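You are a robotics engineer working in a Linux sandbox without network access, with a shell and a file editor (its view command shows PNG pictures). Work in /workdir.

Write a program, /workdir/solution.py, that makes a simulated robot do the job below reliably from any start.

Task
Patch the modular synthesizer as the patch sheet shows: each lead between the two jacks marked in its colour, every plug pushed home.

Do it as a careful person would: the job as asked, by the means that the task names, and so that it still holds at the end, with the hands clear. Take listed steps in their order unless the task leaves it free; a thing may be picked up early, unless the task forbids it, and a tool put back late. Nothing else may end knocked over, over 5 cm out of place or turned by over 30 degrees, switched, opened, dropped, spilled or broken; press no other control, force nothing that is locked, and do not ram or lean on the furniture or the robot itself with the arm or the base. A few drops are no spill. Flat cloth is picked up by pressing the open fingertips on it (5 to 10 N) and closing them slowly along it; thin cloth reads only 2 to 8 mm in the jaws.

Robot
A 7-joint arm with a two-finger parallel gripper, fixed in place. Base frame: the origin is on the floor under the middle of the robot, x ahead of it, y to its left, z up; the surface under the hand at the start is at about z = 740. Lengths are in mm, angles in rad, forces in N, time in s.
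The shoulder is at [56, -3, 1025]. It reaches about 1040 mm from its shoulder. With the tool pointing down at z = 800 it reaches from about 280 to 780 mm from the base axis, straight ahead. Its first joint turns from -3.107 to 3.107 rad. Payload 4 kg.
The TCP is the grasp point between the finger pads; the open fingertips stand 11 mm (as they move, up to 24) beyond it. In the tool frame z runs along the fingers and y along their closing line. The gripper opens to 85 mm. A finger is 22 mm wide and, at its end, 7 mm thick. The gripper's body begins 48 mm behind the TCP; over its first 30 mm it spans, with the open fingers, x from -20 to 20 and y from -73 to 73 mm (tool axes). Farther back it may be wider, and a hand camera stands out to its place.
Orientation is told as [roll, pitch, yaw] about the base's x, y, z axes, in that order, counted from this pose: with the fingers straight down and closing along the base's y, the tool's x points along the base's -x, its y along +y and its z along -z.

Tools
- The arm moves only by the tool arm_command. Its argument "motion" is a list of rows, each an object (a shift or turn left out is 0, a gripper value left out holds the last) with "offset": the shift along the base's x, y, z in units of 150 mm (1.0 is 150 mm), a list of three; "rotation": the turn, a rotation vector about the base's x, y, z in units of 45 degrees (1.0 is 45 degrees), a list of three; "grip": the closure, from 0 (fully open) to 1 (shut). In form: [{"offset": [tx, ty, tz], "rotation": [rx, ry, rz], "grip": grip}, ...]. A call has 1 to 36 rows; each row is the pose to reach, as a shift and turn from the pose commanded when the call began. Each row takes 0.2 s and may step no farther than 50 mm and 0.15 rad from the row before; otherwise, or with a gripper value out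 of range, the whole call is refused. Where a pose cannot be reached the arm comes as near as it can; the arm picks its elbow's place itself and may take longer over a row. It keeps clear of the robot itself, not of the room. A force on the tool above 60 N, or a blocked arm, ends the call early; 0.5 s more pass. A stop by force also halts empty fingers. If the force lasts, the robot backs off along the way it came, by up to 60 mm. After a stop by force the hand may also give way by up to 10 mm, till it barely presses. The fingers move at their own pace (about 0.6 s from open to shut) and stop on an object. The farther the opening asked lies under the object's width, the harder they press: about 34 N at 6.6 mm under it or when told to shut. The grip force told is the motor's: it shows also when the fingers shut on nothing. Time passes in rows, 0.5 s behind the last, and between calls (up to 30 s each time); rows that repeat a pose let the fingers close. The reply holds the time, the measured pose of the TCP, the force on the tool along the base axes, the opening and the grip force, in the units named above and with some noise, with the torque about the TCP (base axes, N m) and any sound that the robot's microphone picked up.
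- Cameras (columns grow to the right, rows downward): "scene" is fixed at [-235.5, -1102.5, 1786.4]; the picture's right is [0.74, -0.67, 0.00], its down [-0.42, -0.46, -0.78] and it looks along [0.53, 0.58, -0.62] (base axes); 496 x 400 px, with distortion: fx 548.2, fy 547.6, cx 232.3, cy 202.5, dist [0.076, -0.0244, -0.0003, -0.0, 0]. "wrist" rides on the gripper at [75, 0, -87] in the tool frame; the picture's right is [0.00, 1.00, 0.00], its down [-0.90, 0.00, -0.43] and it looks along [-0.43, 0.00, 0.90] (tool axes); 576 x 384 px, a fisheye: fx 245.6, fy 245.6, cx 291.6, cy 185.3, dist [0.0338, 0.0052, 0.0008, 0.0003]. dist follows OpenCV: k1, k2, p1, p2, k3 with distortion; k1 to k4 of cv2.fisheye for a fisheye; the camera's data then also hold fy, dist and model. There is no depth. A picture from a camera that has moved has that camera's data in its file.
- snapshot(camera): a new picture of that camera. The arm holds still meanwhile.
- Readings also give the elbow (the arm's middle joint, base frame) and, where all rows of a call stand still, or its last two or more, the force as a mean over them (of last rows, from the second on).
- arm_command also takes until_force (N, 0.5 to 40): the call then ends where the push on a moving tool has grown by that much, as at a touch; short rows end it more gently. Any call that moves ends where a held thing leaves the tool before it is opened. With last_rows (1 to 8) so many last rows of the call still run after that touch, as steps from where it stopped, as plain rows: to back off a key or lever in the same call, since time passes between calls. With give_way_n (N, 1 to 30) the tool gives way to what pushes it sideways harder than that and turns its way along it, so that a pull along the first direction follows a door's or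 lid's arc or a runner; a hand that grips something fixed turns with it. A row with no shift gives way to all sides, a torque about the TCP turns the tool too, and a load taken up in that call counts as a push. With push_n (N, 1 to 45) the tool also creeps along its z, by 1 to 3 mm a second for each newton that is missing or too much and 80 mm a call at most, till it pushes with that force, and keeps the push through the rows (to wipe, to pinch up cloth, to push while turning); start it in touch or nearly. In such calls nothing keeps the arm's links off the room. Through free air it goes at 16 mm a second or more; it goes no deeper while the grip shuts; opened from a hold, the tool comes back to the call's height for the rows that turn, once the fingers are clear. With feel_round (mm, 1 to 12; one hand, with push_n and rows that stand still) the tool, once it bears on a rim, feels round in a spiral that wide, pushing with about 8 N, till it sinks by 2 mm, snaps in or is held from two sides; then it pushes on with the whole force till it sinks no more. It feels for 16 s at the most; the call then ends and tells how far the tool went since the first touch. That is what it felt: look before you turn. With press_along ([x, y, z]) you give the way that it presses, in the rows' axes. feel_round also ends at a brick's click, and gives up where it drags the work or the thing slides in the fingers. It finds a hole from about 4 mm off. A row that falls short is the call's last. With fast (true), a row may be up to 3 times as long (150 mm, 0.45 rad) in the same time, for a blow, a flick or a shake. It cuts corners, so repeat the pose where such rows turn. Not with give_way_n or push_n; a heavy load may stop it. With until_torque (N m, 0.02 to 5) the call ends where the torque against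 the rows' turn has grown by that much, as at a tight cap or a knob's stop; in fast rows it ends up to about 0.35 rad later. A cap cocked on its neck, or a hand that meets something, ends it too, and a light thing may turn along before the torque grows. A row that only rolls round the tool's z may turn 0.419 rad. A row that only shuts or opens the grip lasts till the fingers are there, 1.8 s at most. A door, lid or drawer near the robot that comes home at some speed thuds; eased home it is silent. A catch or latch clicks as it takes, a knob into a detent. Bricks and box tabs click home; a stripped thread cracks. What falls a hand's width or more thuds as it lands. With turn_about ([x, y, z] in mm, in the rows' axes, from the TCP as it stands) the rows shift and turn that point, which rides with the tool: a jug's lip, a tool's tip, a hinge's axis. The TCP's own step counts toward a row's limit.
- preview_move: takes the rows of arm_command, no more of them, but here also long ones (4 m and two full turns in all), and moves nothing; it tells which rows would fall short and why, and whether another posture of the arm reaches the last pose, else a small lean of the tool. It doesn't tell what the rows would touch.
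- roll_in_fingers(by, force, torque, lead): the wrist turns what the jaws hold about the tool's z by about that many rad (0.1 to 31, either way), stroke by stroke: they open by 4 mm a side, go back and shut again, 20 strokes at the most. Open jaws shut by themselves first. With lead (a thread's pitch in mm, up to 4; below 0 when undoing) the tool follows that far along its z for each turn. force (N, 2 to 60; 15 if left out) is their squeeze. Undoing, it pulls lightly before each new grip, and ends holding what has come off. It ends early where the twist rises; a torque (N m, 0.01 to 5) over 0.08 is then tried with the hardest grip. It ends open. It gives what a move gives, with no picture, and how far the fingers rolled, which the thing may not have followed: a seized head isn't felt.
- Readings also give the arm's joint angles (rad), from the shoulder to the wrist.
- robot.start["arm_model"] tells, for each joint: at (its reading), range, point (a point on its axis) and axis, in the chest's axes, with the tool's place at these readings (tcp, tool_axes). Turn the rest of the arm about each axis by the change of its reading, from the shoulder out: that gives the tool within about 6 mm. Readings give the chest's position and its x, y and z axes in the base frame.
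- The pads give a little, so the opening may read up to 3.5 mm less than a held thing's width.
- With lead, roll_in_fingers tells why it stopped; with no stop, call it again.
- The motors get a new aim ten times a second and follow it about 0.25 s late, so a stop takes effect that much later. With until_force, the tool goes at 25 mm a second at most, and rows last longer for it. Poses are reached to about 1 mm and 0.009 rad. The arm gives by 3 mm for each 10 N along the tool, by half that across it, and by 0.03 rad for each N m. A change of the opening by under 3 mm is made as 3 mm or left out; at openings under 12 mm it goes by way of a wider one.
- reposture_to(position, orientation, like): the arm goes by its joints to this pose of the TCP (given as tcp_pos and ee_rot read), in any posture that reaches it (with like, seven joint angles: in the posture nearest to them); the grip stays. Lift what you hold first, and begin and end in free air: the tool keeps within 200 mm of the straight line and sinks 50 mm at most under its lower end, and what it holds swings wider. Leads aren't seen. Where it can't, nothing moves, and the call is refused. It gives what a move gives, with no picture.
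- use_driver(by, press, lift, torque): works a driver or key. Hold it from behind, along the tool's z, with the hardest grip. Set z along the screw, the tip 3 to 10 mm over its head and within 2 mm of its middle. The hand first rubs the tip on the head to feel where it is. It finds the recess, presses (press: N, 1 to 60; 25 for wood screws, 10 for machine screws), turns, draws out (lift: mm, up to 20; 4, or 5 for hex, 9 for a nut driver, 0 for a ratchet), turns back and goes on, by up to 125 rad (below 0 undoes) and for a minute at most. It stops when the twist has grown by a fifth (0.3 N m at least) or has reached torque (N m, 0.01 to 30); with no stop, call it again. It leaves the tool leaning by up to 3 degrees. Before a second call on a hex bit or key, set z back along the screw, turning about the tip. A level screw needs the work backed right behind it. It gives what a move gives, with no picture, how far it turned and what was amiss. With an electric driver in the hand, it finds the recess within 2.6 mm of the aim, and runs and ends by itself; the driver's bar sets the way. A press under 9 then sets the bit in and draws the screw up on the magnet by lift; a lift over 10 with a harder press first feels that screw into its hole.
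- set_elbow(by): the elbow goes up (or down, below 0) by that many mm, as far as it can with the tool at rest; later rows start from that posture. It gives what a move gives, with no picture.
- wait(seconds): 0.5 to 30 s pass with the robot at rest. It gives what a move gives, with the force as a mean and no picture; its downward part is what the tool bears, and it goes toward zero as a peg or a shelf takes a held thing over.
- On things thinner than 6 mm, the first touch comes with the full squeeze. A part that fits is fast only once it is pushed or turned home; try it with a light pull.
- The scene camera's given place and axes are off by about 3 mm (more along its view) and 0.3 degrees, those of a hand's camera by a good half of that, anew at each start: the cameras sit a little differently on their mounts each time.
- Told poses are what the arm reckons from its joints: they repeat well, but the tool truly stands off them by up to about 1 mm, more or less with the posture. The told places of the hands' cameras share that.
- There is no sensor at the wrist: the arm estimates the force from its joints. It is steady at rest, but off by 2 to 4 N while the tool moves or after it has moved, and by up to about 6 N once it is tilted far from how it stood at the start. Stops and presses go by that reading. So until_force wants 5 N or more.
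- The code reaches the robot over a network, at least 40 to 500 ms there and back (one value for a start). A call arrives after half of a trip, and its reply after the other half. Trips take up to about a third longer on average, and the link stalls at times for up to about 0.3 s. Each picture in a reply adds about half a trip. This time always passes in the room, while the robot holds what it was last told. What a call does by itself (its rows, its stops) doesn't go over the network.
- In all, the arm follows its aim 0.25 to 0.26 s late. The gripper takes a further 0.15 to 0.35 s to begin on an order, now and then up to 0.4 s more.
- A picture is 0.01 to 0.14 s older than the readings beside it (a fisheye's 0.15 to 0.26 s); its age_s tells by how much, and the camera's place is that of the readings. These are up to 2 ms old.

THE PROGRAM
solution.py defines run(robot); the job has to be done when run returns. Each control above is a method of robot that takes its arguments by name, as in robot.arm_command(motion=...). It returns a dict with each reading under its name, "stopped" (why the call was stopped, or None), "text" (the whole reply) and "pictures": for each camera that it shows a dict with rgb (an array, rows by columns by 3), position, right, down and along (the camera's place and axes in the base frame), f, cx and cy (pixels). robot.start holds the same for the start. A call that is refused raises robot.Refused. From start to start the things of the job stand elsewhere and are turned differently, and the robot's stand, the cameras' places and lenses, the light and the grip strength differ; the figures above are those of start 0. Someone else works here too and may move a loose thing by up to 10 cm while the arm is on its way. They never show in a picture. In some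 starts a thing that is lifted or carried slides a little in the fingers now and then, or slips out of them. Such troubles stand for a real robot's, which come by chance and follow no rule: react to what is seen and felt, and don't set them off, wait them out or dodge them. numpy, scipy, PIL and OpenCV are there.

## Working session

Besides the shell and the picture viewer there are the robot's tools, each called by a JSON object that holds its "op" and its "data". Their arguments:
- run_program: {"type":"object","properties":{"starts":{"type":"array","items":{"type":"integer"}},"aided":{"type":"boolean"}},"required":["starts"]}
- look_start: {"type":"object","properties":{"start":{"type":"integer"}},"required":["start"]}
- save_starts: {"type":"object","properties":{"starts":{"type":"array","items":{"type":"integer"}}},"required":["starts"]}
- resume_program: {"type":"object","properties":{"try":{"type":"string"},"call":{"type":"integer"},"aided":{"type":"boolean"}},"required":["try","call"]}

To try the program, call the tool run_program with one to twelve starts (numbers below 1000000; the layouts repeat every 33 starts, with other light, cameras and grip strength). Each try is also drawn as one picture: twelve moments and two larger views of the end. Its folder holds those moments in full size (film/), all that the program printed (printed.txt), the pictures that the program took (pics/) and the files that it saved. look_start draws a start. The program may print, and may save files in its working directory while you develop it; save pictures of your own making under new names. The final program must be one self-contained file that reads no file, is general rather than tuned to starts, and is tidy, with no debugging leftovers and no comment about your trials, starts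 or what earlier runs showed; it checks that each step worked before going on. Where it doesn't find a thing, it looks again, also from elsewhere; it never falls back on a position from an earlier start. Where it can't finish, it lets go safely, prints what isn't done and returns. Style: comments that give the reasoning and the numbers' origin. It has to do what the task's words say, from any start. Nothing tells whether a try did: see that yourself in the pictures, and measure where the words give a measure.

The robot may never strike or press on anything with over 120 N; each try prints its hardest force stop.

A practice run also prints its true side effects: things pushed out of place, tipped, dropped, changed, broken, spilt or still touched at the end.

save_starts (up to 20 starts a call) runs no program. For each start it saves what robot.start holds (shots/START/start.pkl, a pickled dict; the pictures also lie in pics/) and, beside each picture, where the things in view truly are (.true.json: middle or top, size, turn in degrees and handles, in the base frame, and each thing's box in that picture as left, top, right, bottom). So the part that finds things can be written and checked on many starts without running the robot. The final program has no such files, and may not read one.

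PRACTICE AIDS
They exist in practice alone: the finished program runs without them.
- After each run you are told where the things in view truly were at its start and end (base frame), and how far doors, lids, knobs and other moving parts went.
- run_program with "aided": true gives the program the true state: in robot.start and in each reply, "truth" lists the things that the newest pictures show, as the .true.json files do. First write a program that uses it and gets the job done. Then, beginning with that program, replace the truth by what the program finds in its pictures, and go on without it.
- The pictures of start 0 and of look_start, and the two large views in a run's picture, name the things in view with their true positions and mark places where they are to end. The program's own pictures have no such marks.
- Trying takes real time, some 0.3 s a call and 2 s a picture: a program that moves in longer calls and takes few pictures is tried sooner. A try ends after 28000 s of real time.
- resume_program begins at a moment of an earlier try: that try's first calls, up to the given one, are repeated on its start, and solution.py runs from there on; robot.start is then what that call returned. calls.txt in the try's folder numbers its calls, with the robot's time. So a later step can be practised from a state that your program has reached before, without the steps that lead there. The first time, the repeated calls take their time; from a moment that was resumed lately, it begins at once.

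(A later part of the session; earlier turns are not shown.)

{"op": "run_program", "data": {"starts": [44,35,45,64,92,102]}}

```text
start 44: the program ran to its end; ended at 872 s after 391 calls; force stops 0; side effects: none; picture: runs/016_start44/film.png
truly, at the start (base frame, mm): red synthesizer lead middle [437.0, 353.0, 750.0]; red mini jack plug middle [560.0, 370.0, 753.0], turned -89.0 degrees; orange synthesizer lead middle [431.0, -292.0, 750.0]; orange mini jack plug middle [554.0, -277.0, 753.0], turned -90.0 degrees; orange mini jack plug middle [554.0, -307.0, 753.0], turned -90.0 degrees; blue synthesizer lead middle [431.0, -176.0, 750.0]; blue mini jack plug middle [554.0, -161.0, 753.0], turned -90.0 degrees; blue mini jack plug middle [554.0, -191.0, 753.0], turned -90.0 degrees; purple synthesizer lead middle [431.0, -234.0, 750.0]; purple mini jack plug middle [554.0, -219.0, 753.0], turned -90.0 degrees; purple mini jack plug middle [554.0, -249.0, 753.0], turned -90.0 degrees; yellow synthesizer lead middle [436.0, 411.0, 750.0]; yellow mini jack plug middle [559.0, 428.0, 753.0], turned -89.0 degrees; yellow mini jack plug middle [559.0, 398.0, 753.0], turned -89.0 degrees; green synthesizer lead middle [431.0, -118.0, 750.0]; green mini jack plug middle [554.0, -103.0, 753.0], turned -90.0 degrees
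truly, at the end (base frame, mm): red synthesizer lead middle [403.0, 274.0, 788.0]; red mini jack plug middle [502.0, 214.0, 810.0], turned -100.0 degrees; red mini jack plug middle [513.0, 277.0, 844.0], turned -100.0 degrees; orange synthesizer lead middle [377.0, 106.0, 797.0]; orange mini jack plug middle [477.0, 67.0, 844.0], turned -100.0 degrees; orange mini jack plug middle [484.0, 109.0, 844.0], turned -99.0 degrees; blue synthesizer lead middle [377.0, 147.0, 778.0]; blue mini jack plug middle [480.0, 88.0, 810.0], turned -100.0 degrees; blue mini jack plug middle [495.0, 172.0, 810.0], turned -99.0 degrees; purple synthesizer lead middle [377.0, 85.0, 787.0]; purple mini jack plug middle [470.0, 25.0, 844.0], turned -100.0 degrees; purple mini jack plug middle [488.0, 130.0, 810.0], turned -99.0 degrees; yellow synthesizer lead middle [395.0, 212.0, 804.0]; yellow mini jack plug middle [491.0, 151.0, 844.0], turned -100.0 degrees; yellow mini jack plug middle [506.0, 235.0, 844.0], turned -100.0 degrees; green synthesizer lead middle [357.0, 42.0, 777.0]
missing []

start 35: the program ran to its end; ended at 1580 s after 674 calls; force stops 0; side effects: none; picture: runs/016_start35/film.png
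truly, at the start (base frame, mm): red synthesizer lead middle [626.0, -179.0, 750.0]; red mini jack plug middle [695.0, -282.0, 753.0], turned -139.0 degrees; orange synthesizer lead middle [177.0, -669.0, 750.0]; orange mini jack plug middle [279.0, -739.0, 753.0], turned -132.0 degrees; orange mini jack plug middle [259.0, -762.0, 753.0], turned -131.0 degrees; blue synthesizer lead middle [254.0, -582.0, 750.0]; blue mini jack plug middle [356.0, -652.0, 753.0], turned -132.0 degrees; blue mini jack plug middle [336.0, -675.0, 753.0], turned -131.0 degrees; purple synthesizer lead middle [216.0, -626.0, 750.0]; purple mini jack plug middle [317.0, -696.0, 753.0], turned -132.0 degrees; purple mini jack plug middle [297.0, -718.0, 753.0], turned -131.0 degrees; yellow synthesizer lead middle [670.0, -141.0, 750.0]; yellow mini jack plug middle [762.0, -224.0, 753.0], turned -139.0 degrees; yellow mini jack plug middle [739.0, -244.0, 753.0], turned -139.0 degrees; green synthesizer lead middle [292.0, -539.0, 750.0]; green mini jack plug middle [394.0, -609.0, 753.0], turned -132.0 degrees
truly, at the end (base frame, mm): red synthesizer lead middle [626.0, -179.0, 750.0]; red mini jack plug middle [718.0, -262.0, 753.0], turned -139.0 degrees; red mini jack plug middle [695.0, -282.0, 753.0], turned -139.0 degrees; orange synthesizer lead middle [370.0, -351.0, 774.0]; orange mini jack plug middle [459.0, -458.0, 844.0], turned -136.0 degrees; orange mini jack plug middle [263.0, -435.0, 748.0], turned 144.0 degrees; blue synthesizer lead middle [430.0, -331.0, 778.0]; blue mini jack plug middle [474.0, -443.0, 810.0], turned -136.0 degrees; blue mini jack plug middle [535.0, -384.0, 810.0], turned -135.0 degrees; purple synthesizer lead middle [410.0, -373.0,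 790.0]; purple mini jack plug middle [428.0, -488.0, 844.0], turned -136.0 degrees; purple mini jack plug middle [504.0, -414.0, 810.0], turned 45.0 degrees; yellow synthesizer lead middle [670.0, -141.0, 750.0]; yellow mini jack plug middle [762.0, -224.0, 753.0], turned -139.0 degrees; yellow mini jack plug middle [739.0, -244.0, 753.0], turned -139.0 degrees; green synthesizer lead middle [353.0, -402.0, 777.0]
purple lead, jack 0: the arm fell short of its aim
purple lead, jack 0: the arm fell short of its aim
purple lead, jack 0: the purple plug did not find its jack
purple lead, jack 0: the purple plug did not find its jack
purple lead, jack 0: the purple plug did not find its jack
orange lead, jack 3: the orange plug is not where it was seen
orange lead, jack 3: no loose orange plug was found
orange lead, jack 3: no loose orange plug was found
orange lead, jack 1: the orange plug did not find its jack
orange lead, jack 1: the arm fell short of its aim
orange lead, jack 1: the orange plug did not find its jack
orange lead, jack 1: the orange plug did not find its jack
orange lead, jack 1: the orange plug did not find its jack
orange lead, jack 1: the arm fell short of its aim
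missing [-7, -6, -5, -4, -3, -1, 1]

start 45: the program ran to its end; ended at 1014 s after 443 calls; force stops 0; side effects: none; picture: runs/016_start45/film.png
truly, at the start (base frame, mm): red synthesizer lead middle [416.0, -194.0, 750.0]; red mini jack plug middle [513.0, -270.0, 753.0], turned -135.0 degrees; red mini jack plug middle [492.0, -291.0, 753.0], turned -135.0 degrees; orange synthesizer lead middle [-36.0, -657.0, 750.0]; orange mini jack plug middle [60.0, -734.0, 753.0], turned -135.0 degrees; orange mini jack plug middle [39.0, -755.0, 753.0], turned -135.0 degrees; blue synthesizer lead middle [46.0, -575.0, 750.0]; blue mini jack plug middle [143.0, -652.0, 753.0], turned -135.0 degrees; blue mini jack plug middle [121.0, -673.0, 753.0], turned -135.0 degrees; purple synthesizer lead middle [5.0, -616.0, 750.0]; purple mini jack plug middle [102.0, -693.0, 753.0], turned -135.0 degrees; purple mini jack plug middle [80.0, -714.0, 753.0], turned -135.0 degrees; yellow synthesizer lead middle [457.0, -153.0, 750.0]; yellow mini jack plug middle [554.0, -229.0, 753.0], turned -135.0 degrees; yellow mini jack plug middle [533.0, -250.0, 753.0], turned -135.0 degrees; green synthesizer lead middle [87.0, -535.0, 750.0]
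truly, at the end (base frame, mm): red synthesizer lead middle [416.0, -194.0, 750.0]; red mini jack plug middle [513.0, -270.0, 753.0], turned -135.0 degrees; red mini jack plug middle [492.0, -291.0, 753.0], turned -135.0 degrees; orange synthesizer lead middle [-36.0, -657.0, 750.0]; orange mini jack plug middle [60.0, -734.0, 753.0], turned -135.0 degrees; orange mini jack plug middle [39.0, -755.0, 753.0], turned -135.0 degrees; blue synthesizer lead middle [203.0, -311.0, 778.0]; blue mini jack plug middle [255.0, -419.0, 810.0], turned -132.0 degrees; blue mini jack plug middle [311.0, -355.0, 810.0], turned -131.0 degrees; purple synthesizer lead middle [139.0, -356.0, 779.0]; purple mini jack plug middle [212.0, -467.0, 844.0], turned -132.0 degrees; purple mini jack plug middle [33.0, -411.0, 745.0], turned -4.0 degrees; yellow synthesizer lead middle [457.0, -153.0, 750.0]; yellow mini jack plug middle [554.0, -229.0, 753.0], turned -135.0 degrees; yellow mini jack plug middle [533.0, -250.0, 753.0], turned -135.0 degrees; green synthesizer lead middle [131.0, -386.0, 778.0]
green lead, jack 6: a finger came down on something
green lead, jack 6: a finger came down on something
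purple lead, jack 5: stopped in row 6: the held thing left the tool; the commanded pose is now the measured one
purple lead, jack 0: the purple plug did not find its jack
purple lead, jack 0: the purple plug did not find its jack
purple lead, jack 0: the purple plug did not find its jack
purple lead, jack 0: the purple plug did not find its jack
purple lead, jack 0: the purple plug did not find its jack
purple lead, jack 0: the purple plug did not find its jack
missing [-7, -6, -5, -4, -3, -1, 0, 1, 3]

start 64: the program ran to its end; ended at 400 s after 229 calls; force stops 0; side effects: none; picture: runs/016_start64/film.png
truly, at the start (base frame, mm): red synthesizer lead middle [381.0, 7.0, 750.0]; red mini jack plug middle [504.0, 22.0, 753.0], turned -90.0 degrees; red mini jack plug middle [504.0, -8.0, 753.0], turned -90.0 degrees; orange synthesizer lead middle [385.0, -630.0, 750.0]; orange mini jack plug middle [509.0, -625.0, 753.0], turned -95.0 degrees; orange mini jack plug middle [506.0, -655.0, 753.0], turned -95.0 degrees; blue synthesizer lead middle [395.0, -514.0, 750.0]; blue mini jack plug middle [518.0, -509.0, 753.0], turned -95.0 degrees; blue mini jack plug middle [516.0, -539.0, 753.0], turned -95.0 degrees; purple synthesizer lead middle [390.0, -572.0, 750.0]; purple mini jack plug middle [514.0, -567.0, 753.0], turned -95.0 degrees; purple mini jack plug middle [511.0, -597.0, 753.0], turned -95.0 degrees; yellow synthesizer lead middle [381.0, 65.0, 750.0]; yellow mini jack plug middle [504.0, 80.0, 753.0], turned -90.0 degrees; yellow mini jack plug middle [504.0, 50.0, 753.0], turned -90.0 degrees; green synthesizer lead middle [400.0, -457.0, 750.0]
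truly, at the end (base frame, mm): red synthesizer lead middle [381.0, 7.0, 750.0]; red mini jack plug middle [504.0, 22.0, 753.0], turned -90.0 degrees; orange synthesizer lead middle [385.0, -630.0, 750.0]; orange mini jack plug middle [509.0, -625.0, 753.0], turned -95.0 degrees; orange mini jack plug middle [506.0, -655.0, 753.0], turned -95.0 degrees; blue synthesizer lead middle [394.0, -519.0, 750.0]; blue mini jack plug middle [518.0, -509.0, 753.0], turned -94.0 degrees; blue mini jack plug middle [516.0, -539.0, 753.0], turned -95.0 degrees; purple synthesizer lead middle [390.0, -572.0, 750.0]; purple mini jack plug middle [514.0, -567.0, 753.0], turned -95.0 degrees; purple mini jack plug middle [511.0, -597.0, 753.0], turned -95.0 degrees; yellow synthesizer lead middle [381.0, 65.0, 750.0]; yellow mini jack plug middle [504.0, 80.0, 753.0], turned -90.0 degrees; yellow mini jack plug middle [504.0, 50.0, 753.0], turned -90.0 degrees; green synthesizer lead middle [326.0, -342.0, 761.0]; green mini jack plug middle [433.0, -289.0, 746.0], turned -81.0 degrees
green lead, jack 6: stopped in row 8: the held thing left the tool; the commanded pose is now the measured one
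green lead, jack 4: no loose green plug was found
green lead, jack 4: no loose green plug was found
green lead, jack 4: no loose green plug was found
green lead, jack 4: no loose green plug was found
green lead, jack 4: no loose green plug was found
green lead, jack 4: no loose green plug was found
missing [-7, -6, -5, -4, -3, -2, -1, 0, 1, 2, 3, 4, 5]

start 92: the program ran to its end; ended at 889 s after 399 calls; force stops 0; side effects: none; picture: runs/016_start92/film.png
truly, at the start (base frame, mm): red synthesizer lead middle [581.0, 207.0, 750.0]; red mini jack plug middle [704.0, 222.0, 753.0], turned -90.0 degrees; red mini jack plug middle [704.0, 192.0, 753.0], turned -90.0 degrees; orange synthesizer lead middle [581.0, -442.0, 750.0]; orange mini jack plug middle [704.0, -427.0, 753.0], turned -90.0 degrees; orange mini jack plug middle [704.0, -457.0, 753.0], turned -90.0 degrees; blue synthesizer lead middle [581.0, -326.0, 750.0]; blue mini jack plug middle [704.0, -311.0, 753.0], turned -90.0 degrees; blue mini jack plug middle [704.0, -341.0, 753.0], turned -90.0 degrees; purple synthesizer lead middle [581.0, -384.0, 750.0]; purple mini jack plug middle [704.0, -369.0, 753.0], turned -90.0 degrees; purple mini jack plug middle [704.0, -399.0, 753.0], turned -90.0 degrees; yellow synthesizer lead middle [581.0, 265.0, 750.0]; yellow mini jack plug middle [704.0, 280.0, 753.0], turned -90.0 degrees; yellow mini jack plug middle [704.0, 250.0, 753.0], turned -90.0 degrees; green synthesizer lead middle [581.0, -268.0, 750.0]
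truly, at the end (base frame, mm): red synthesizer lead middle [551.0, 123.0, 788.0]; red mini jack plug middle [651.0, 65.0, 810.0], turned -99.0 degrees; red mini jack plug middle [661.0, 128.0, 844.0], turned -98.0 degrees; orange synthesizer lead middle [527.0, -48.0, 798.0]; orange mini jack plug middle [629.0, -83.0, 844.0], turned -99.0 degrees; orange mini jack plug middle [635.0, -41.0, 844.0], turned -98.0 degrees; blue synthesizer lead middle [528.0, -5.0, 778.0]; blue mini jack plug middle [632.0, -62.0, 810.0], turned -99.0 degrees; blue mini jack plug middle [645.0, 22.0, 810.0], turned -98.0 degrees; purple synthesizer lead middle [529.0, -66.0, 787.0]; purple mini jack plug middle [623.0, -125.0, 844.0], turned -99.0 degrees; purple mini jack plug middle [639.0, -20.0, 810.0], turned -98.0 degrees; yellow synthesizer lead middle [544.0, 60.0, 804.0]; yellow mini jack plug middle [642.0, 1.0, 844.0], turned -98.0 degrees; yellow mini jack plug middle [655.0, 86.0, 844.0], turned -99.0 degrees; green synthesizer lead middle [510.0, -111.0, 776.0]
missing []

start 102: the program ran to its end; ended at 742 s after 320 calls; force stops 0; side effects: none; picture: runs/016_start102/film.png
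truly, at the start (base frame, mm): red synthesizer lead middle [193.0, 487.0, 750.0]; orange synthesizer lead middle [650.0, 17.0, 750.0]; orange mini jack plug middle [718.0, 120.0, 753.0], turned -40.0 degrees; orange mini jack plug middle [741.0, 101.0, 753.0], turned -40.0 degrees; blue synthesizer lead middle [562.0, 92.0, 750.0]; blue mini jack plug middle [630.0, 195.0, 753.0], turned -40.0 degrees; blue mini jack plug middle [653.0, 176.0, 753.0], turned -40.0 degrees; purple synthesizer lead middle [606.0, 55.0, 750.0]; purple mini jack plug middle [674.0, 158.0, 753.0], turned -40.0 degrees; purple mini jack plug middle [697.0, 138.0, 753.0], turned -40.0 degrees; yellow synthesizer lead middle [153.0, 528.0, 750.0]; yellow mini jack plug middle [229.0, 625.0, 753.0], turned -45.0 degrees; yellow mini jack plug middle [250.0, 604.0, 753.0], turned -45.0 degrees; green synthesizer lead middle [518.0, 130.0, 750.0]; green mini jack plug middle [586.0, 233.0, 753.0], turned -40.0 degrees; green mini jack plug middle [609.0, 214.0, 753.0], turned -40.0 degrees
truly, at the end (base frame, mm): red synthesizer lead middle [193.0, 487.0, 750.0]; orange synthesizer lead middle [358.0, 232.0, 786.0]; orange mini jack plug middle [435.0, 309.0, 844.0], turned -43.0 degrees; orange mini jack plug middle [352.0, 347.0, 753.0], turned 16.0 degrees; blue synthesizer lead middle [311.0, 274.0, 776.0]; blue mini jack plug middle [419.0, 324.0, 810.0], turned -43.0 degrees; blue mini jack plug middle [357.0, 382.0, 810.0], turned -43.0 degrees; purple synthesizer lead middle [364.0, 237.0, 787.0]; purple mini jack plug middle [466.0, 280.0, 844.0], turned -43.0 degrees; purple mini jack plug middle [388.0, 353.0, 810.0], turned -42.0 degrees; yellow synthesizer lead middle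 [153.0, 528.0, 750.0]; yellow mini jack plug middle [229.0, 625.0, 753.0], turned -45.0 degrees; yellow mini jack plug middle [250.0, 604.0, 753.0], turned -45.0 degrees; green synthesizer lead middle [392.0, 193.0, 777.0]; green mini jack plug middle [482.0, 266.0, 810.0], turned -43.0 degrees; green mini jack plug middle [451.0, 295.0, 810.0], turned -43.0 degrees
orange lead, jack 1: the orange plug did not find its jack
orange lead, jack 1: the orange plug did not snap home
orange lead, jack 1: no way to take a orange plug
orange lead, jack 1: no way to take a orange plug
orange lead, jack 1: no way to take a orange plug
orange lead, jack 1: no way to take a orange plug
missing [-7, -6, -5, -4, -3, -1, 1]
```

```bash
cd /workdir && wc -l src/*.py && cat src/a0_log.py src/a1_head.py src/a2_hand.py src/b1_view.py src/b2_colour.py
```

```text
   12 src/a0_log.py
   53 src/a1_head.py
   46 src/a2_hand.py
   58 src/b1_view.py
   18 src/b2_colour.py
  158 src/c1_case.py
   52 src/c2_sheet.py
  162 src/d1_leads.py
  157 src/e_arm.py
   47 src/f_bench.py
  523 src/g_job.py
 1286 total
LOG = []


def log(r):
    if isinstance(r, dict):
        import numpy as np
        r = "   t=%.1f p=%s f=%s w=%.1f j=%s %s %s" % (r["t"], r["tcp_pos"], r["force"], r["grip_width"], np.round(r["joint angles"], 1).tolist(), r["stopped"] or "",
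            " ".join(l for l in r["text"].splitlines() if l.split(":")[0] not in ("t", "tcp_pos", "ee_rot", "force", "wrist_torque", "grip_width", "gripper_force", "joint angles", "elbow", "chest position", "chest axes", "stopped") and not l.startswith("joints allow"))[:260])
    with open("log.txt", "a") as f:
        f.write(str(r) + "\n")


from contextlib import suppress
from functools import lru_cache, partial
from itertools import combinations, permutations, product

import numpy as np
import cv2
from scipy.optimize import least_squares, linear_sum_assignment
from scipy.spatial.transform import Rotation

UP = np.array([0.0, 0.0, 1.0])
rad = np.radians

# ---- Dimensions (mm), measured in rectified hand-camera pictures ----------
TABLE_Z, BOARD_Z = 740.0, 748.0
PIN, BARREL, BOOT = 14.0, 28.0, 8.0     # a plug's three parts, from its tip
PLUG_R = 5.5
LEAD = 400.0                            # cable between the two plugs
# Five 64 mm modules; the 15 jacks zigzag between two rows. Jack k (-7..7) is
# k pitches right of the panel's middle, odd ones in the upper row.
JACKS = range(-7, 8)
PITCH = 64.0 / 3
LOW_Z, HIGH_Z, KNOB_Z, CASE_TOP = 810.5, 844.5, 778.0, 885.2
OUTPUT_JACKS = (-7, -6, -5, -2, 0, 1, 4, 7)     # these sit on black labels
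CASE_HALF, CASE_DEPTH = 171.0, 130.0


def unit(heading):
    return np.array([np.cos(heading), np.sin(heading), 0.0])


def wrap(angle):
    return (angle + np.pi) % (2 * np.pi) - np.pi


def jack_z(k):
    return HIGH_Z if k % 2 else LOW_Z


def blur(image, sigma, sigma_y=0):
    return cv2.GaussianBlur(image, (0, 0), sigma, sigmaY=sigma_y)


def sample(image, xy, border=cv2.BORDER_CONSTANT):
    """Bilinear look-up at an array of points whose last axis is (x, y)."""
    xy = np.asarray(xy, np.float32)
    flat = xy.reshape(-1, 2)
    count = len(flat)
    grid = np.resize(flat, (-(-count // 1024), 1024, 2))   # remap limits its sides
    values = cv2.remap(image, grid, None, cv2.INTER_LINEAR, borderMode=border)
    depth = image.shape[2:]
    return values.reshape((-1,) + depth)[:count].reshape(xy.shape[:-1] + depth)


# ---- The hand's shape (tool frame) ------------------------------------------
CAMERA_AT = np.array([75.0, 0.0, -87.0])
CAMERA_AXES = np.array([[0, 1, 0], [-0.9026, 0, -0.4305], [-0.4305, 0, 0.9026]]).T
FINGERTIP = 24.5        # beyond the TCP, at openings under 30 mm


def finger_parts(opening):
    """Corners of the convex parts of both fingers and the palm.

    The outlines are those of a parallel linkage with 57 mm links, checked
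    against the hand's own image in its camera."""
    gap = opening / 2
    swing = np.arcsin((gap - 4.6) / 57.1)
    tip = FINGERTIP - 57.1 * (1 - np.cos(swing))
    elbow = (30.6 + 31.8 * np.cos(0.59 - swing), -83 + 31.8 * np.sin(0.59 - swing))
    outlines = [
        (11.0, [(gap, tip), (gap + 7, tip), (gap + 12, tip - 13), (gap + 13, tip - 44), (gap, tip - 38)]),
        (13.5, [(gap + 3, tip - 42), (gap + 14, tip - 38), (gap + 31, tip - 46), (gap + 31, tip - 57),
                (gap + 3, tip - 51)]),
        (13.5, [(gap + 21, tip - 54), (gap + 31, tip - 46), (elbow[0] + 6, elbow[1] + 4),
                (elbow[0] + 6, elbow[1] - 6), (elbow[0] - 6, elbow[1] - 6)]),
        (19.5, [(gap + 2, tip - 40), (gap + 14, tip - 40), (19, -76), (6, -76)]),
        (19.5, [(0, -48), (20, -48), (elbow[0], elbow[1]), (37, -92), (0, -92)])]
    return [np.array([(x, side * y, z) for x in (-half, half) for y, z in outline])
            for half, outline in outlines for side in (-1, 1)]


@lru_cache(maxsize=None)
def hand_cloud(opening):
    """Points on and in the whole hand, for clearance checks."""
    def box(*spans):
        return np.array(list(product(*spans)), float)

    def drum(radius, ends):
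        return np.array([radius * unit(angle) + z * UP for angle in rad(np.arange(0, 360, 45)) for z in ends])

    # Camera, its bracket, the module above it, the plug box opposite, palm and wrist.
    parts = finger_parts(opening) + [
        box((58, 100), (-16, 16), (-120, -80)), box((30, 75), (-12, 12), (-125, -100)),
        box((30, 75), (-47, 47), (-175, -138)), box((-58, -35), (-20, 20), (-150, -105)),
        drum(42, (-76, -135)), drum(50, (-135, -210))]
    steps = np.linspace(0, 1, 6)[:, None]
    points = np.concatenate([a + steps * (b - a) for part in parts for a, b in combinations(part, 2)])
    return points[np.unique((points / 3).round(), axis=0, return_index=True)[1]]


# ---- Pictures ---------------------------------------------------------------
class View:
    """One picture with its lens model and a mask of the pixels that show the room."""

    def __init__(self, picture, opening=85.0):
        self.rgb = np.asarray(picture["rgb"], np.float32)
        self.pos = np.array(picture["position"], float)
        axes = np.array([picture["right"], picture["down"], picture["along"]], float).T
        u, _, vt = np.linalg.svd(axes)
        self.axes = u @ vt
        self.focal = np.array([picture["f"], picture.get("fy", picture["f"])])
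        self.centre = np.array([picture["cx"], picture["cy"]])
        self.fisheye = picture.get("model") == "fisheye"
        # The scene lens's tangential terms stay under 0.2 px and are left out.
        dist = np.array(picture.get("dist", np.zeros(5)), float)
        self.radial = dist[:4] if self.fisheye else np.array([dist[0], dist[1], dist[4], 0])
        self.grey = np.log(self.rgb.mean(2) + 12)
        rows, cols = self.grey.shape
        self.grid = np.dstack(np.meshgrid(np.arange(cols), np.arange(rows))).astype(float)
        self.clear = np.ones((rows, cols), np.uint8)
        if self.fisheye:
            self.clear[np.linalg.norm(self.grid - self.centre, axis=2) > 1.1 * self.focal[0]] = 0
            self.tool_axes = self.axes @ CAMERA_AXES.T
            self.tcp = self.pos - self.tool_axes @ CAMERA_AT
            for corners in finger_parts(opening):
                outline = self.pixel(self.tcp + corners @ self.tool_axes.T)
                cv2.fillConvexPoly(self.clear, cv2.convexHull(outline.round().astype(np.int32)), 0)
            self.clear = cv2.erode(self.clear, np.ones((7, 7), np.uint8))

    def _stretch(self, r):
        k, r2 = self.radial, r * r
        return 1 + r2 * (k[0] + r2 * (k[1] + r2 * (k[2] + r2 * k[3])))

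    def pixel(self, points):
        q = (np.asarray(points, float) - self.pos) @ self.axes
        side = np.hypot(q[..., 0], q[..., 1]) + 1e-9
        angle = np.arctan2(side, q[..., 2])
        r = angle if self.fisheye else np.tan(np.minimum(angle, 0.9))
        return self.centre + self.focal * q[..., :2] * (r * self._stretch(r) / side)[..., None]

    def ray(self, pixels):
        flat = (np.asarray(pixels, float) - self.centre) / self.focal
        seen = np.linalg.norm(flat, axis=-1) + 1e-9
        r = seen
        for _ in range(6):
            r = seen / self._stretch(r)
        angle = r if self.fisheye else np.arctan(r)
        q = np.concatenate([flat * (np.sin(angle) / seen)[..., None], np.cos(angle)[..., None]], -1)
        return q @ self.axes.T

    def on_level(self, pixels, z):
        ray = self.ray(pixels)
        return self.pos + ray * ((z - self.pos[2]) / np.minimum(ray[..., 2], -1e-3))[..., None]

    def sees(self, points):
        return sample(self.clear, self.pixel(points)) > 0


# Tints are (log R/G, log B/G), measured on the things themselves in the shade.
TINTS = {"red": (1.0, -0.16), "pink": (0.54, 0.03), "yellow": (0.23, -0.95), "blue": (-0.31, 0.40),
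         "orange": (0.62, -0.60), "purple": (0.37, 0.46), "green": (-0.46, -0.44)}
GREY, WOOD = np.array([0.0, -0.03]), np.array([0.25, -0.34])


def tint(rgb):
    level = np.log(rgb + 10)
    return level[..., ::2] - level[..., 1:2]


def off_colour(tints, colour):
    """Distance of tints from a lead's colour, which gloss may pale to about 60 %."""
    way = TINTS[colour] - GREY
    depth = np.clip((tints - GREY) @ way / (way @ way), 0.6, 1.4)
    return np.linalg.norm(tints - GREY - depth[..., None] * way, axis=-1)
```

```bash
cd /workdir && cat src/e_arm.py src/f_bench.py
```

```text
# ---- Moving the arm -------------------------------------------------------------
HAND_DOWN = np.diag([-1.0, 1.0, -1.0])      # the tool's axes where ee_rot reads zero
WRIST_BACK = 309.5                          # TCP to wrist centre, from the arm's model


class Trouble(Exception):
    """A step did not go as planned; the caller makes the hand safe and tries anew."""


class Pose:
    """The hand, told by the middle of its fingertips.

    The fingers close across `heading`, and the camera is on that side. `tilt`
    leans the wrist back from it; `roll` leans the wrist to the right."""

    def __init__(self, tips, heading, tilt=0.0, roll=0.0):
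        self.tips, self.heading, self.tilt, self.roll = np.array(tips, float), heading, tilt, roll
        self.axes = Rotation.from_euler("ZXY", [heading, roll, -tilt]).as_matrix() @ np.diag([1.0, -1, -1])
        self.tcp = self.tips - FINGERTIP * self.axes[:, 2]
        self.wrist = self.tcp - WRIST_BACK * self.axes[:, 2]

    @classmethod
    def of_tool(cls, tcp, axes):
        heading, roll, lift = Rotation.from_matrix(axes @ np.diag([1.0, -1, -1])).as_euler("ZXY")
        return cls(tcp + FINGERTIP * axes[:, 2], heading, -lift, roll)

    @classmethod
    def placing(cls, tool_point, target, heading, tilt=0.0, roll=0.0):
        """The pose that brings a point of the tool frame to `target`."""
        pose = cls(np.zeros(3), heading, tilt, roll)
        return pose.shifted(target - pose.point(tool_point))

    def point(self, tool_points):
        return self.tcp + np.asarray(tool_points) @ self.axes.T

    def shifted(self, by):
        return Pose(self.tips + by, self.heading, self.tilt, self.roll)

    def raised(self, by):
        """Higher by so much, along the way in which the hand is rolled."""
        return self.shifted(by * (UP + np.tan(self.roll) * unit(self.heading - np.pi / 2)))

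    def at_height(self, z):
        return self.raised(z - self.tips[2])


class Arm:
    def __init__(self, robot):
        self.robot = robot
        self.opening = 85.0
        self._read(robot.start)
        self.aim = self.pose
        model = robot.start["arm_model"]
        self.shoulder = np.array(robot.start["chest position"]) + [*model["point"][0][:2], 0]

    def _read(self, reply):
        self.reply = reply
        axes = Rotation.from_euler("xyz", reply["ee_rot"]).as_matrix() @ HAND_DOWN
        self.pose = Pose.of_tool(np.array(reply["tcp_pos"], float), axes)
        self.force = np.array(reply["force"], float)
        self.width = reply["grip_width"]
        self.joints = reply["joint angles"]
        log(reply)
        self.heard = " ".join(line for line in reply["text"].splitlines() if line.startswith("heard"))

    def _call(self, control, **arguments):
        try:
            self._read(getattr(self.robot, control)(**arguments))
        except self.robot.Refused as refusal:
            self.aim = self.pose
            raise Trouble(f"the robot refused a move: {refusal}") from None

    def bearing(self, point):
        return np.arctan2(*(np.asarray(point) - self.shoulder)[1::-1])

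    def twist(self, pose):
        """About how far the last joint is turned from its middle at this pose."""
        return wrap(pose.heading - self.bearing(pose.wrist))

    def reaches(self, pose):
        # Links of 421 and 314 mm span 243 to 735 mm within the elbow's range;
        # the last joint ends at 175 degrees. Each bound keeps a margin.
        span = np.linalg.norm(pose.wrist - self.shoulder)
        return 256 < span < 724 and abs(self.twist(pose)) < rad(160)

    def elbow_out(self, pose):
        """With the wrist nearer than a forearm to the point above the shoulder, the elbow flips."""
        return np.linalg.norm(pose.wrist - self.shoulder - 421 * UP) > 330

    def within_reach(self, pose):
        """The pose, shifted on its level where the arm would be overstretched or fold into itself."""
        span = pose.wrist - self.shoulder
        out = np.linalg.norm(span[:2])
        near, far = np.sqrt(np.maximum(np.array([254, 726]) ** 2 - span[2] ** 2, 150 ** 2))
        return pose.shifted((np.clip(out, near, far) - out) * unit(self.bearing(pose.wrist)))

    def route(self, waypoints, step):
        """Poses at most `step` mm and 0.12 rad apart; the last joint never wraps round."""
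        def numbers(pose):
            return np.array([*pose.tips, self.bearing(pose.wrist) + self.twist(pose), pose.tilt, pose.roll])

        poses, last = [], numbers(self.aim)
        for waypoint in waypoints:
            change = numbers(waypoint) - last
            turn = np.abs(change[3:]).sum()
            count = int(max(1, np.ceil((np.linalg.norm(change[:3]) + FINGERTIP * turn) / step), np.ceil(turn / 0.12)))
            poses += [self.within_reach(Pose(p[:3], *p[3:]))
                      for p in last + np.outer(np.arange(1, count + 1) / count, change)]
            last = last + change
        return poses

    def move(self, *waypoints, step=40.0, opening=None, hold=0, **options):
        """Go through the waypoints; returns why the robot stopped early, if an option let it."""
        if opening is not None:
            self.opening = opening
        poses = self.route(waypoints or [self.aim], step)
        poses += poses[-1:] * hold
        while poses:
            rows, start = [], self.aim
            while poses and len(rows) < 36:
                turn = Rotation.from_matrix(poses[0].axes @ start.axes.T).as_rotvec()
                if np.linalg.norm(turn) > 2.8:      # a rotation vector jumps at half a turn
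                    break
                self.aim = poses.pop(0)
                rows.append({"offset": ((self.aim.tcp - start.tcp) / 150).tolist(),
                             "rotation": (turn / (np.pi / 4)).tolist(), "grip": 1 - self.opening / 85})
            self._call("arm_command", motion=rows, **options)
            stopped = self.reply["stopped"]
            short = np.linalg.norm(self.pose.tips - self.aim.tips) > 12
            if stopped or short or "push_n" in options:
                self.aim = self.pose
            if stopped and ("limit" in stopped or "blocked" in stopped or not options):
                raise Trouble(stopped)
            if stopped or "push_n" in options:
                return stopped
            if short:
                raise Trouble("the arm fell short of its aim")
        return None

    def unwind(self, pose):
        """Go by the joints to `pose`, elbow up and the last joint near its middle."""
        bearing = self.bearing(pose.wrist)
        like = [bearing, 0.3, 0.0, 1.7, 0.0, 1.1, self.twist(pose)]
        orientation = Rotation.from_matrix(pose.axes @ HAND_DOWN).as_euler("xyz")
        self._call("reposture_to", position=pose.tcp.tolist(), orientation=orientation.tolist(),
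                   like=[float(angle) for angle in like])
        self.aim = self.pose

    def look(self, camera="wrist"):
        view = View(self.robot.snapshot(camera=camera)["pictures"][camera], self.width)
        if view.fisheye:
            # At rest in free air, the hand is where it was told to be: renew the
            # book-keeping of the commanded pose, which each stop blurs a little.
            self.aim = self.pose = Pose.of_tool(view.tcp, view.tool_axes)
        return view


# ---- What stands on the table ---------------------------------------------------
class Bench:
    def __init__(self):
        self.case = self.sheet = None
        self.plugged = {}       # jack: colour

    def blocks(self):
        """Everything tall, as boxes (frame, low corner, high corner)."""
        blocks = [(self.case, (-CASE_HALF, -CASE_DEPTH, TABLE_Z), (CASE_HALF, 0, CASE_TOP)),
                  (self.case, (-153, 0, KNOB_Z - 10), (153, 16, KNOB_Z + 10))]
        blocks += [(self.case, (k * PITCH - PLUG_R, 0, jack_z(k) - PLUG_R),
                    (k * PITCH + PLUG_R, BARREL + 2 * BOOT, jack_z(k) + PLUG_R)) for k in self.plugged]
        if self.sheet:
            blocks.append((self.sheet, (-SHEET_HALF, -30, TABLE_Z), (SHEET_HALF, 0, SHEET_TOP)))
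        return blocks

    def solids(self):
        """Corners of what hides the ground, 5 mm wider for the errors of sight, and of the floor."""
        solids = [frame.point(*np.array(list(product(*zip(np.subtract(low, 5), np.add(high, 5))))).T)
                  for frame, low, high in self.blocks()]
        return solids + [self.case.point(*np.array(list(product((-2000, 2000), (TABLE_FRONT, 2000), [BOARD_Z]))).T)]

    def clearance(self, pose, opening):
        points, gap = pose.point(hand_cloud(opening)), np.inf
        for frame, low, high in self.blocks():
            if np.linalg.norm(np.clip(frame.local(pose.tcp), low, high) - frame.local(pose.tcp)) < 230:
                local = frame.local(points)
                gap = min(gap, np.square(np.clip(local, low, high) - local).sum(1).min() ** 0.5)
        return gap

    def find_case(self, view):
        """Search a whole picture for the panel; true where it is found."""
        score, face = sweep(view, PANEL, np.zeros(3), rad(np.arange(-75, 76, 3)), np.arange(330, 850, 5))
        return self.track_case(view, face)

    def track_case(self, view, near=None):
        """Renew the case's place from a picture; true where the panel matches."""
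        leads = np.linalg.norm(tint(blur(view.rgb, 1)) - GREY, axis=2) > 0.42
        usable = cv2.dilate(leads.astype(np.uint8), np.ones((5, 5))) == 0 if view.fisheye else None
        score, face = align(view, PANEL, near or self.case, 165, 792, CASE_TOP + 4, usable,
                            (3.0, 1.5, 0.7) if view.fisheye else (1.5, 0.7))
        log(f"case {score:.2f} {face.xy.round(1)} {np.degrees(face.heading):.2f}")
        if score > 0.62:
            self.case = face
        return score > 0.62
```

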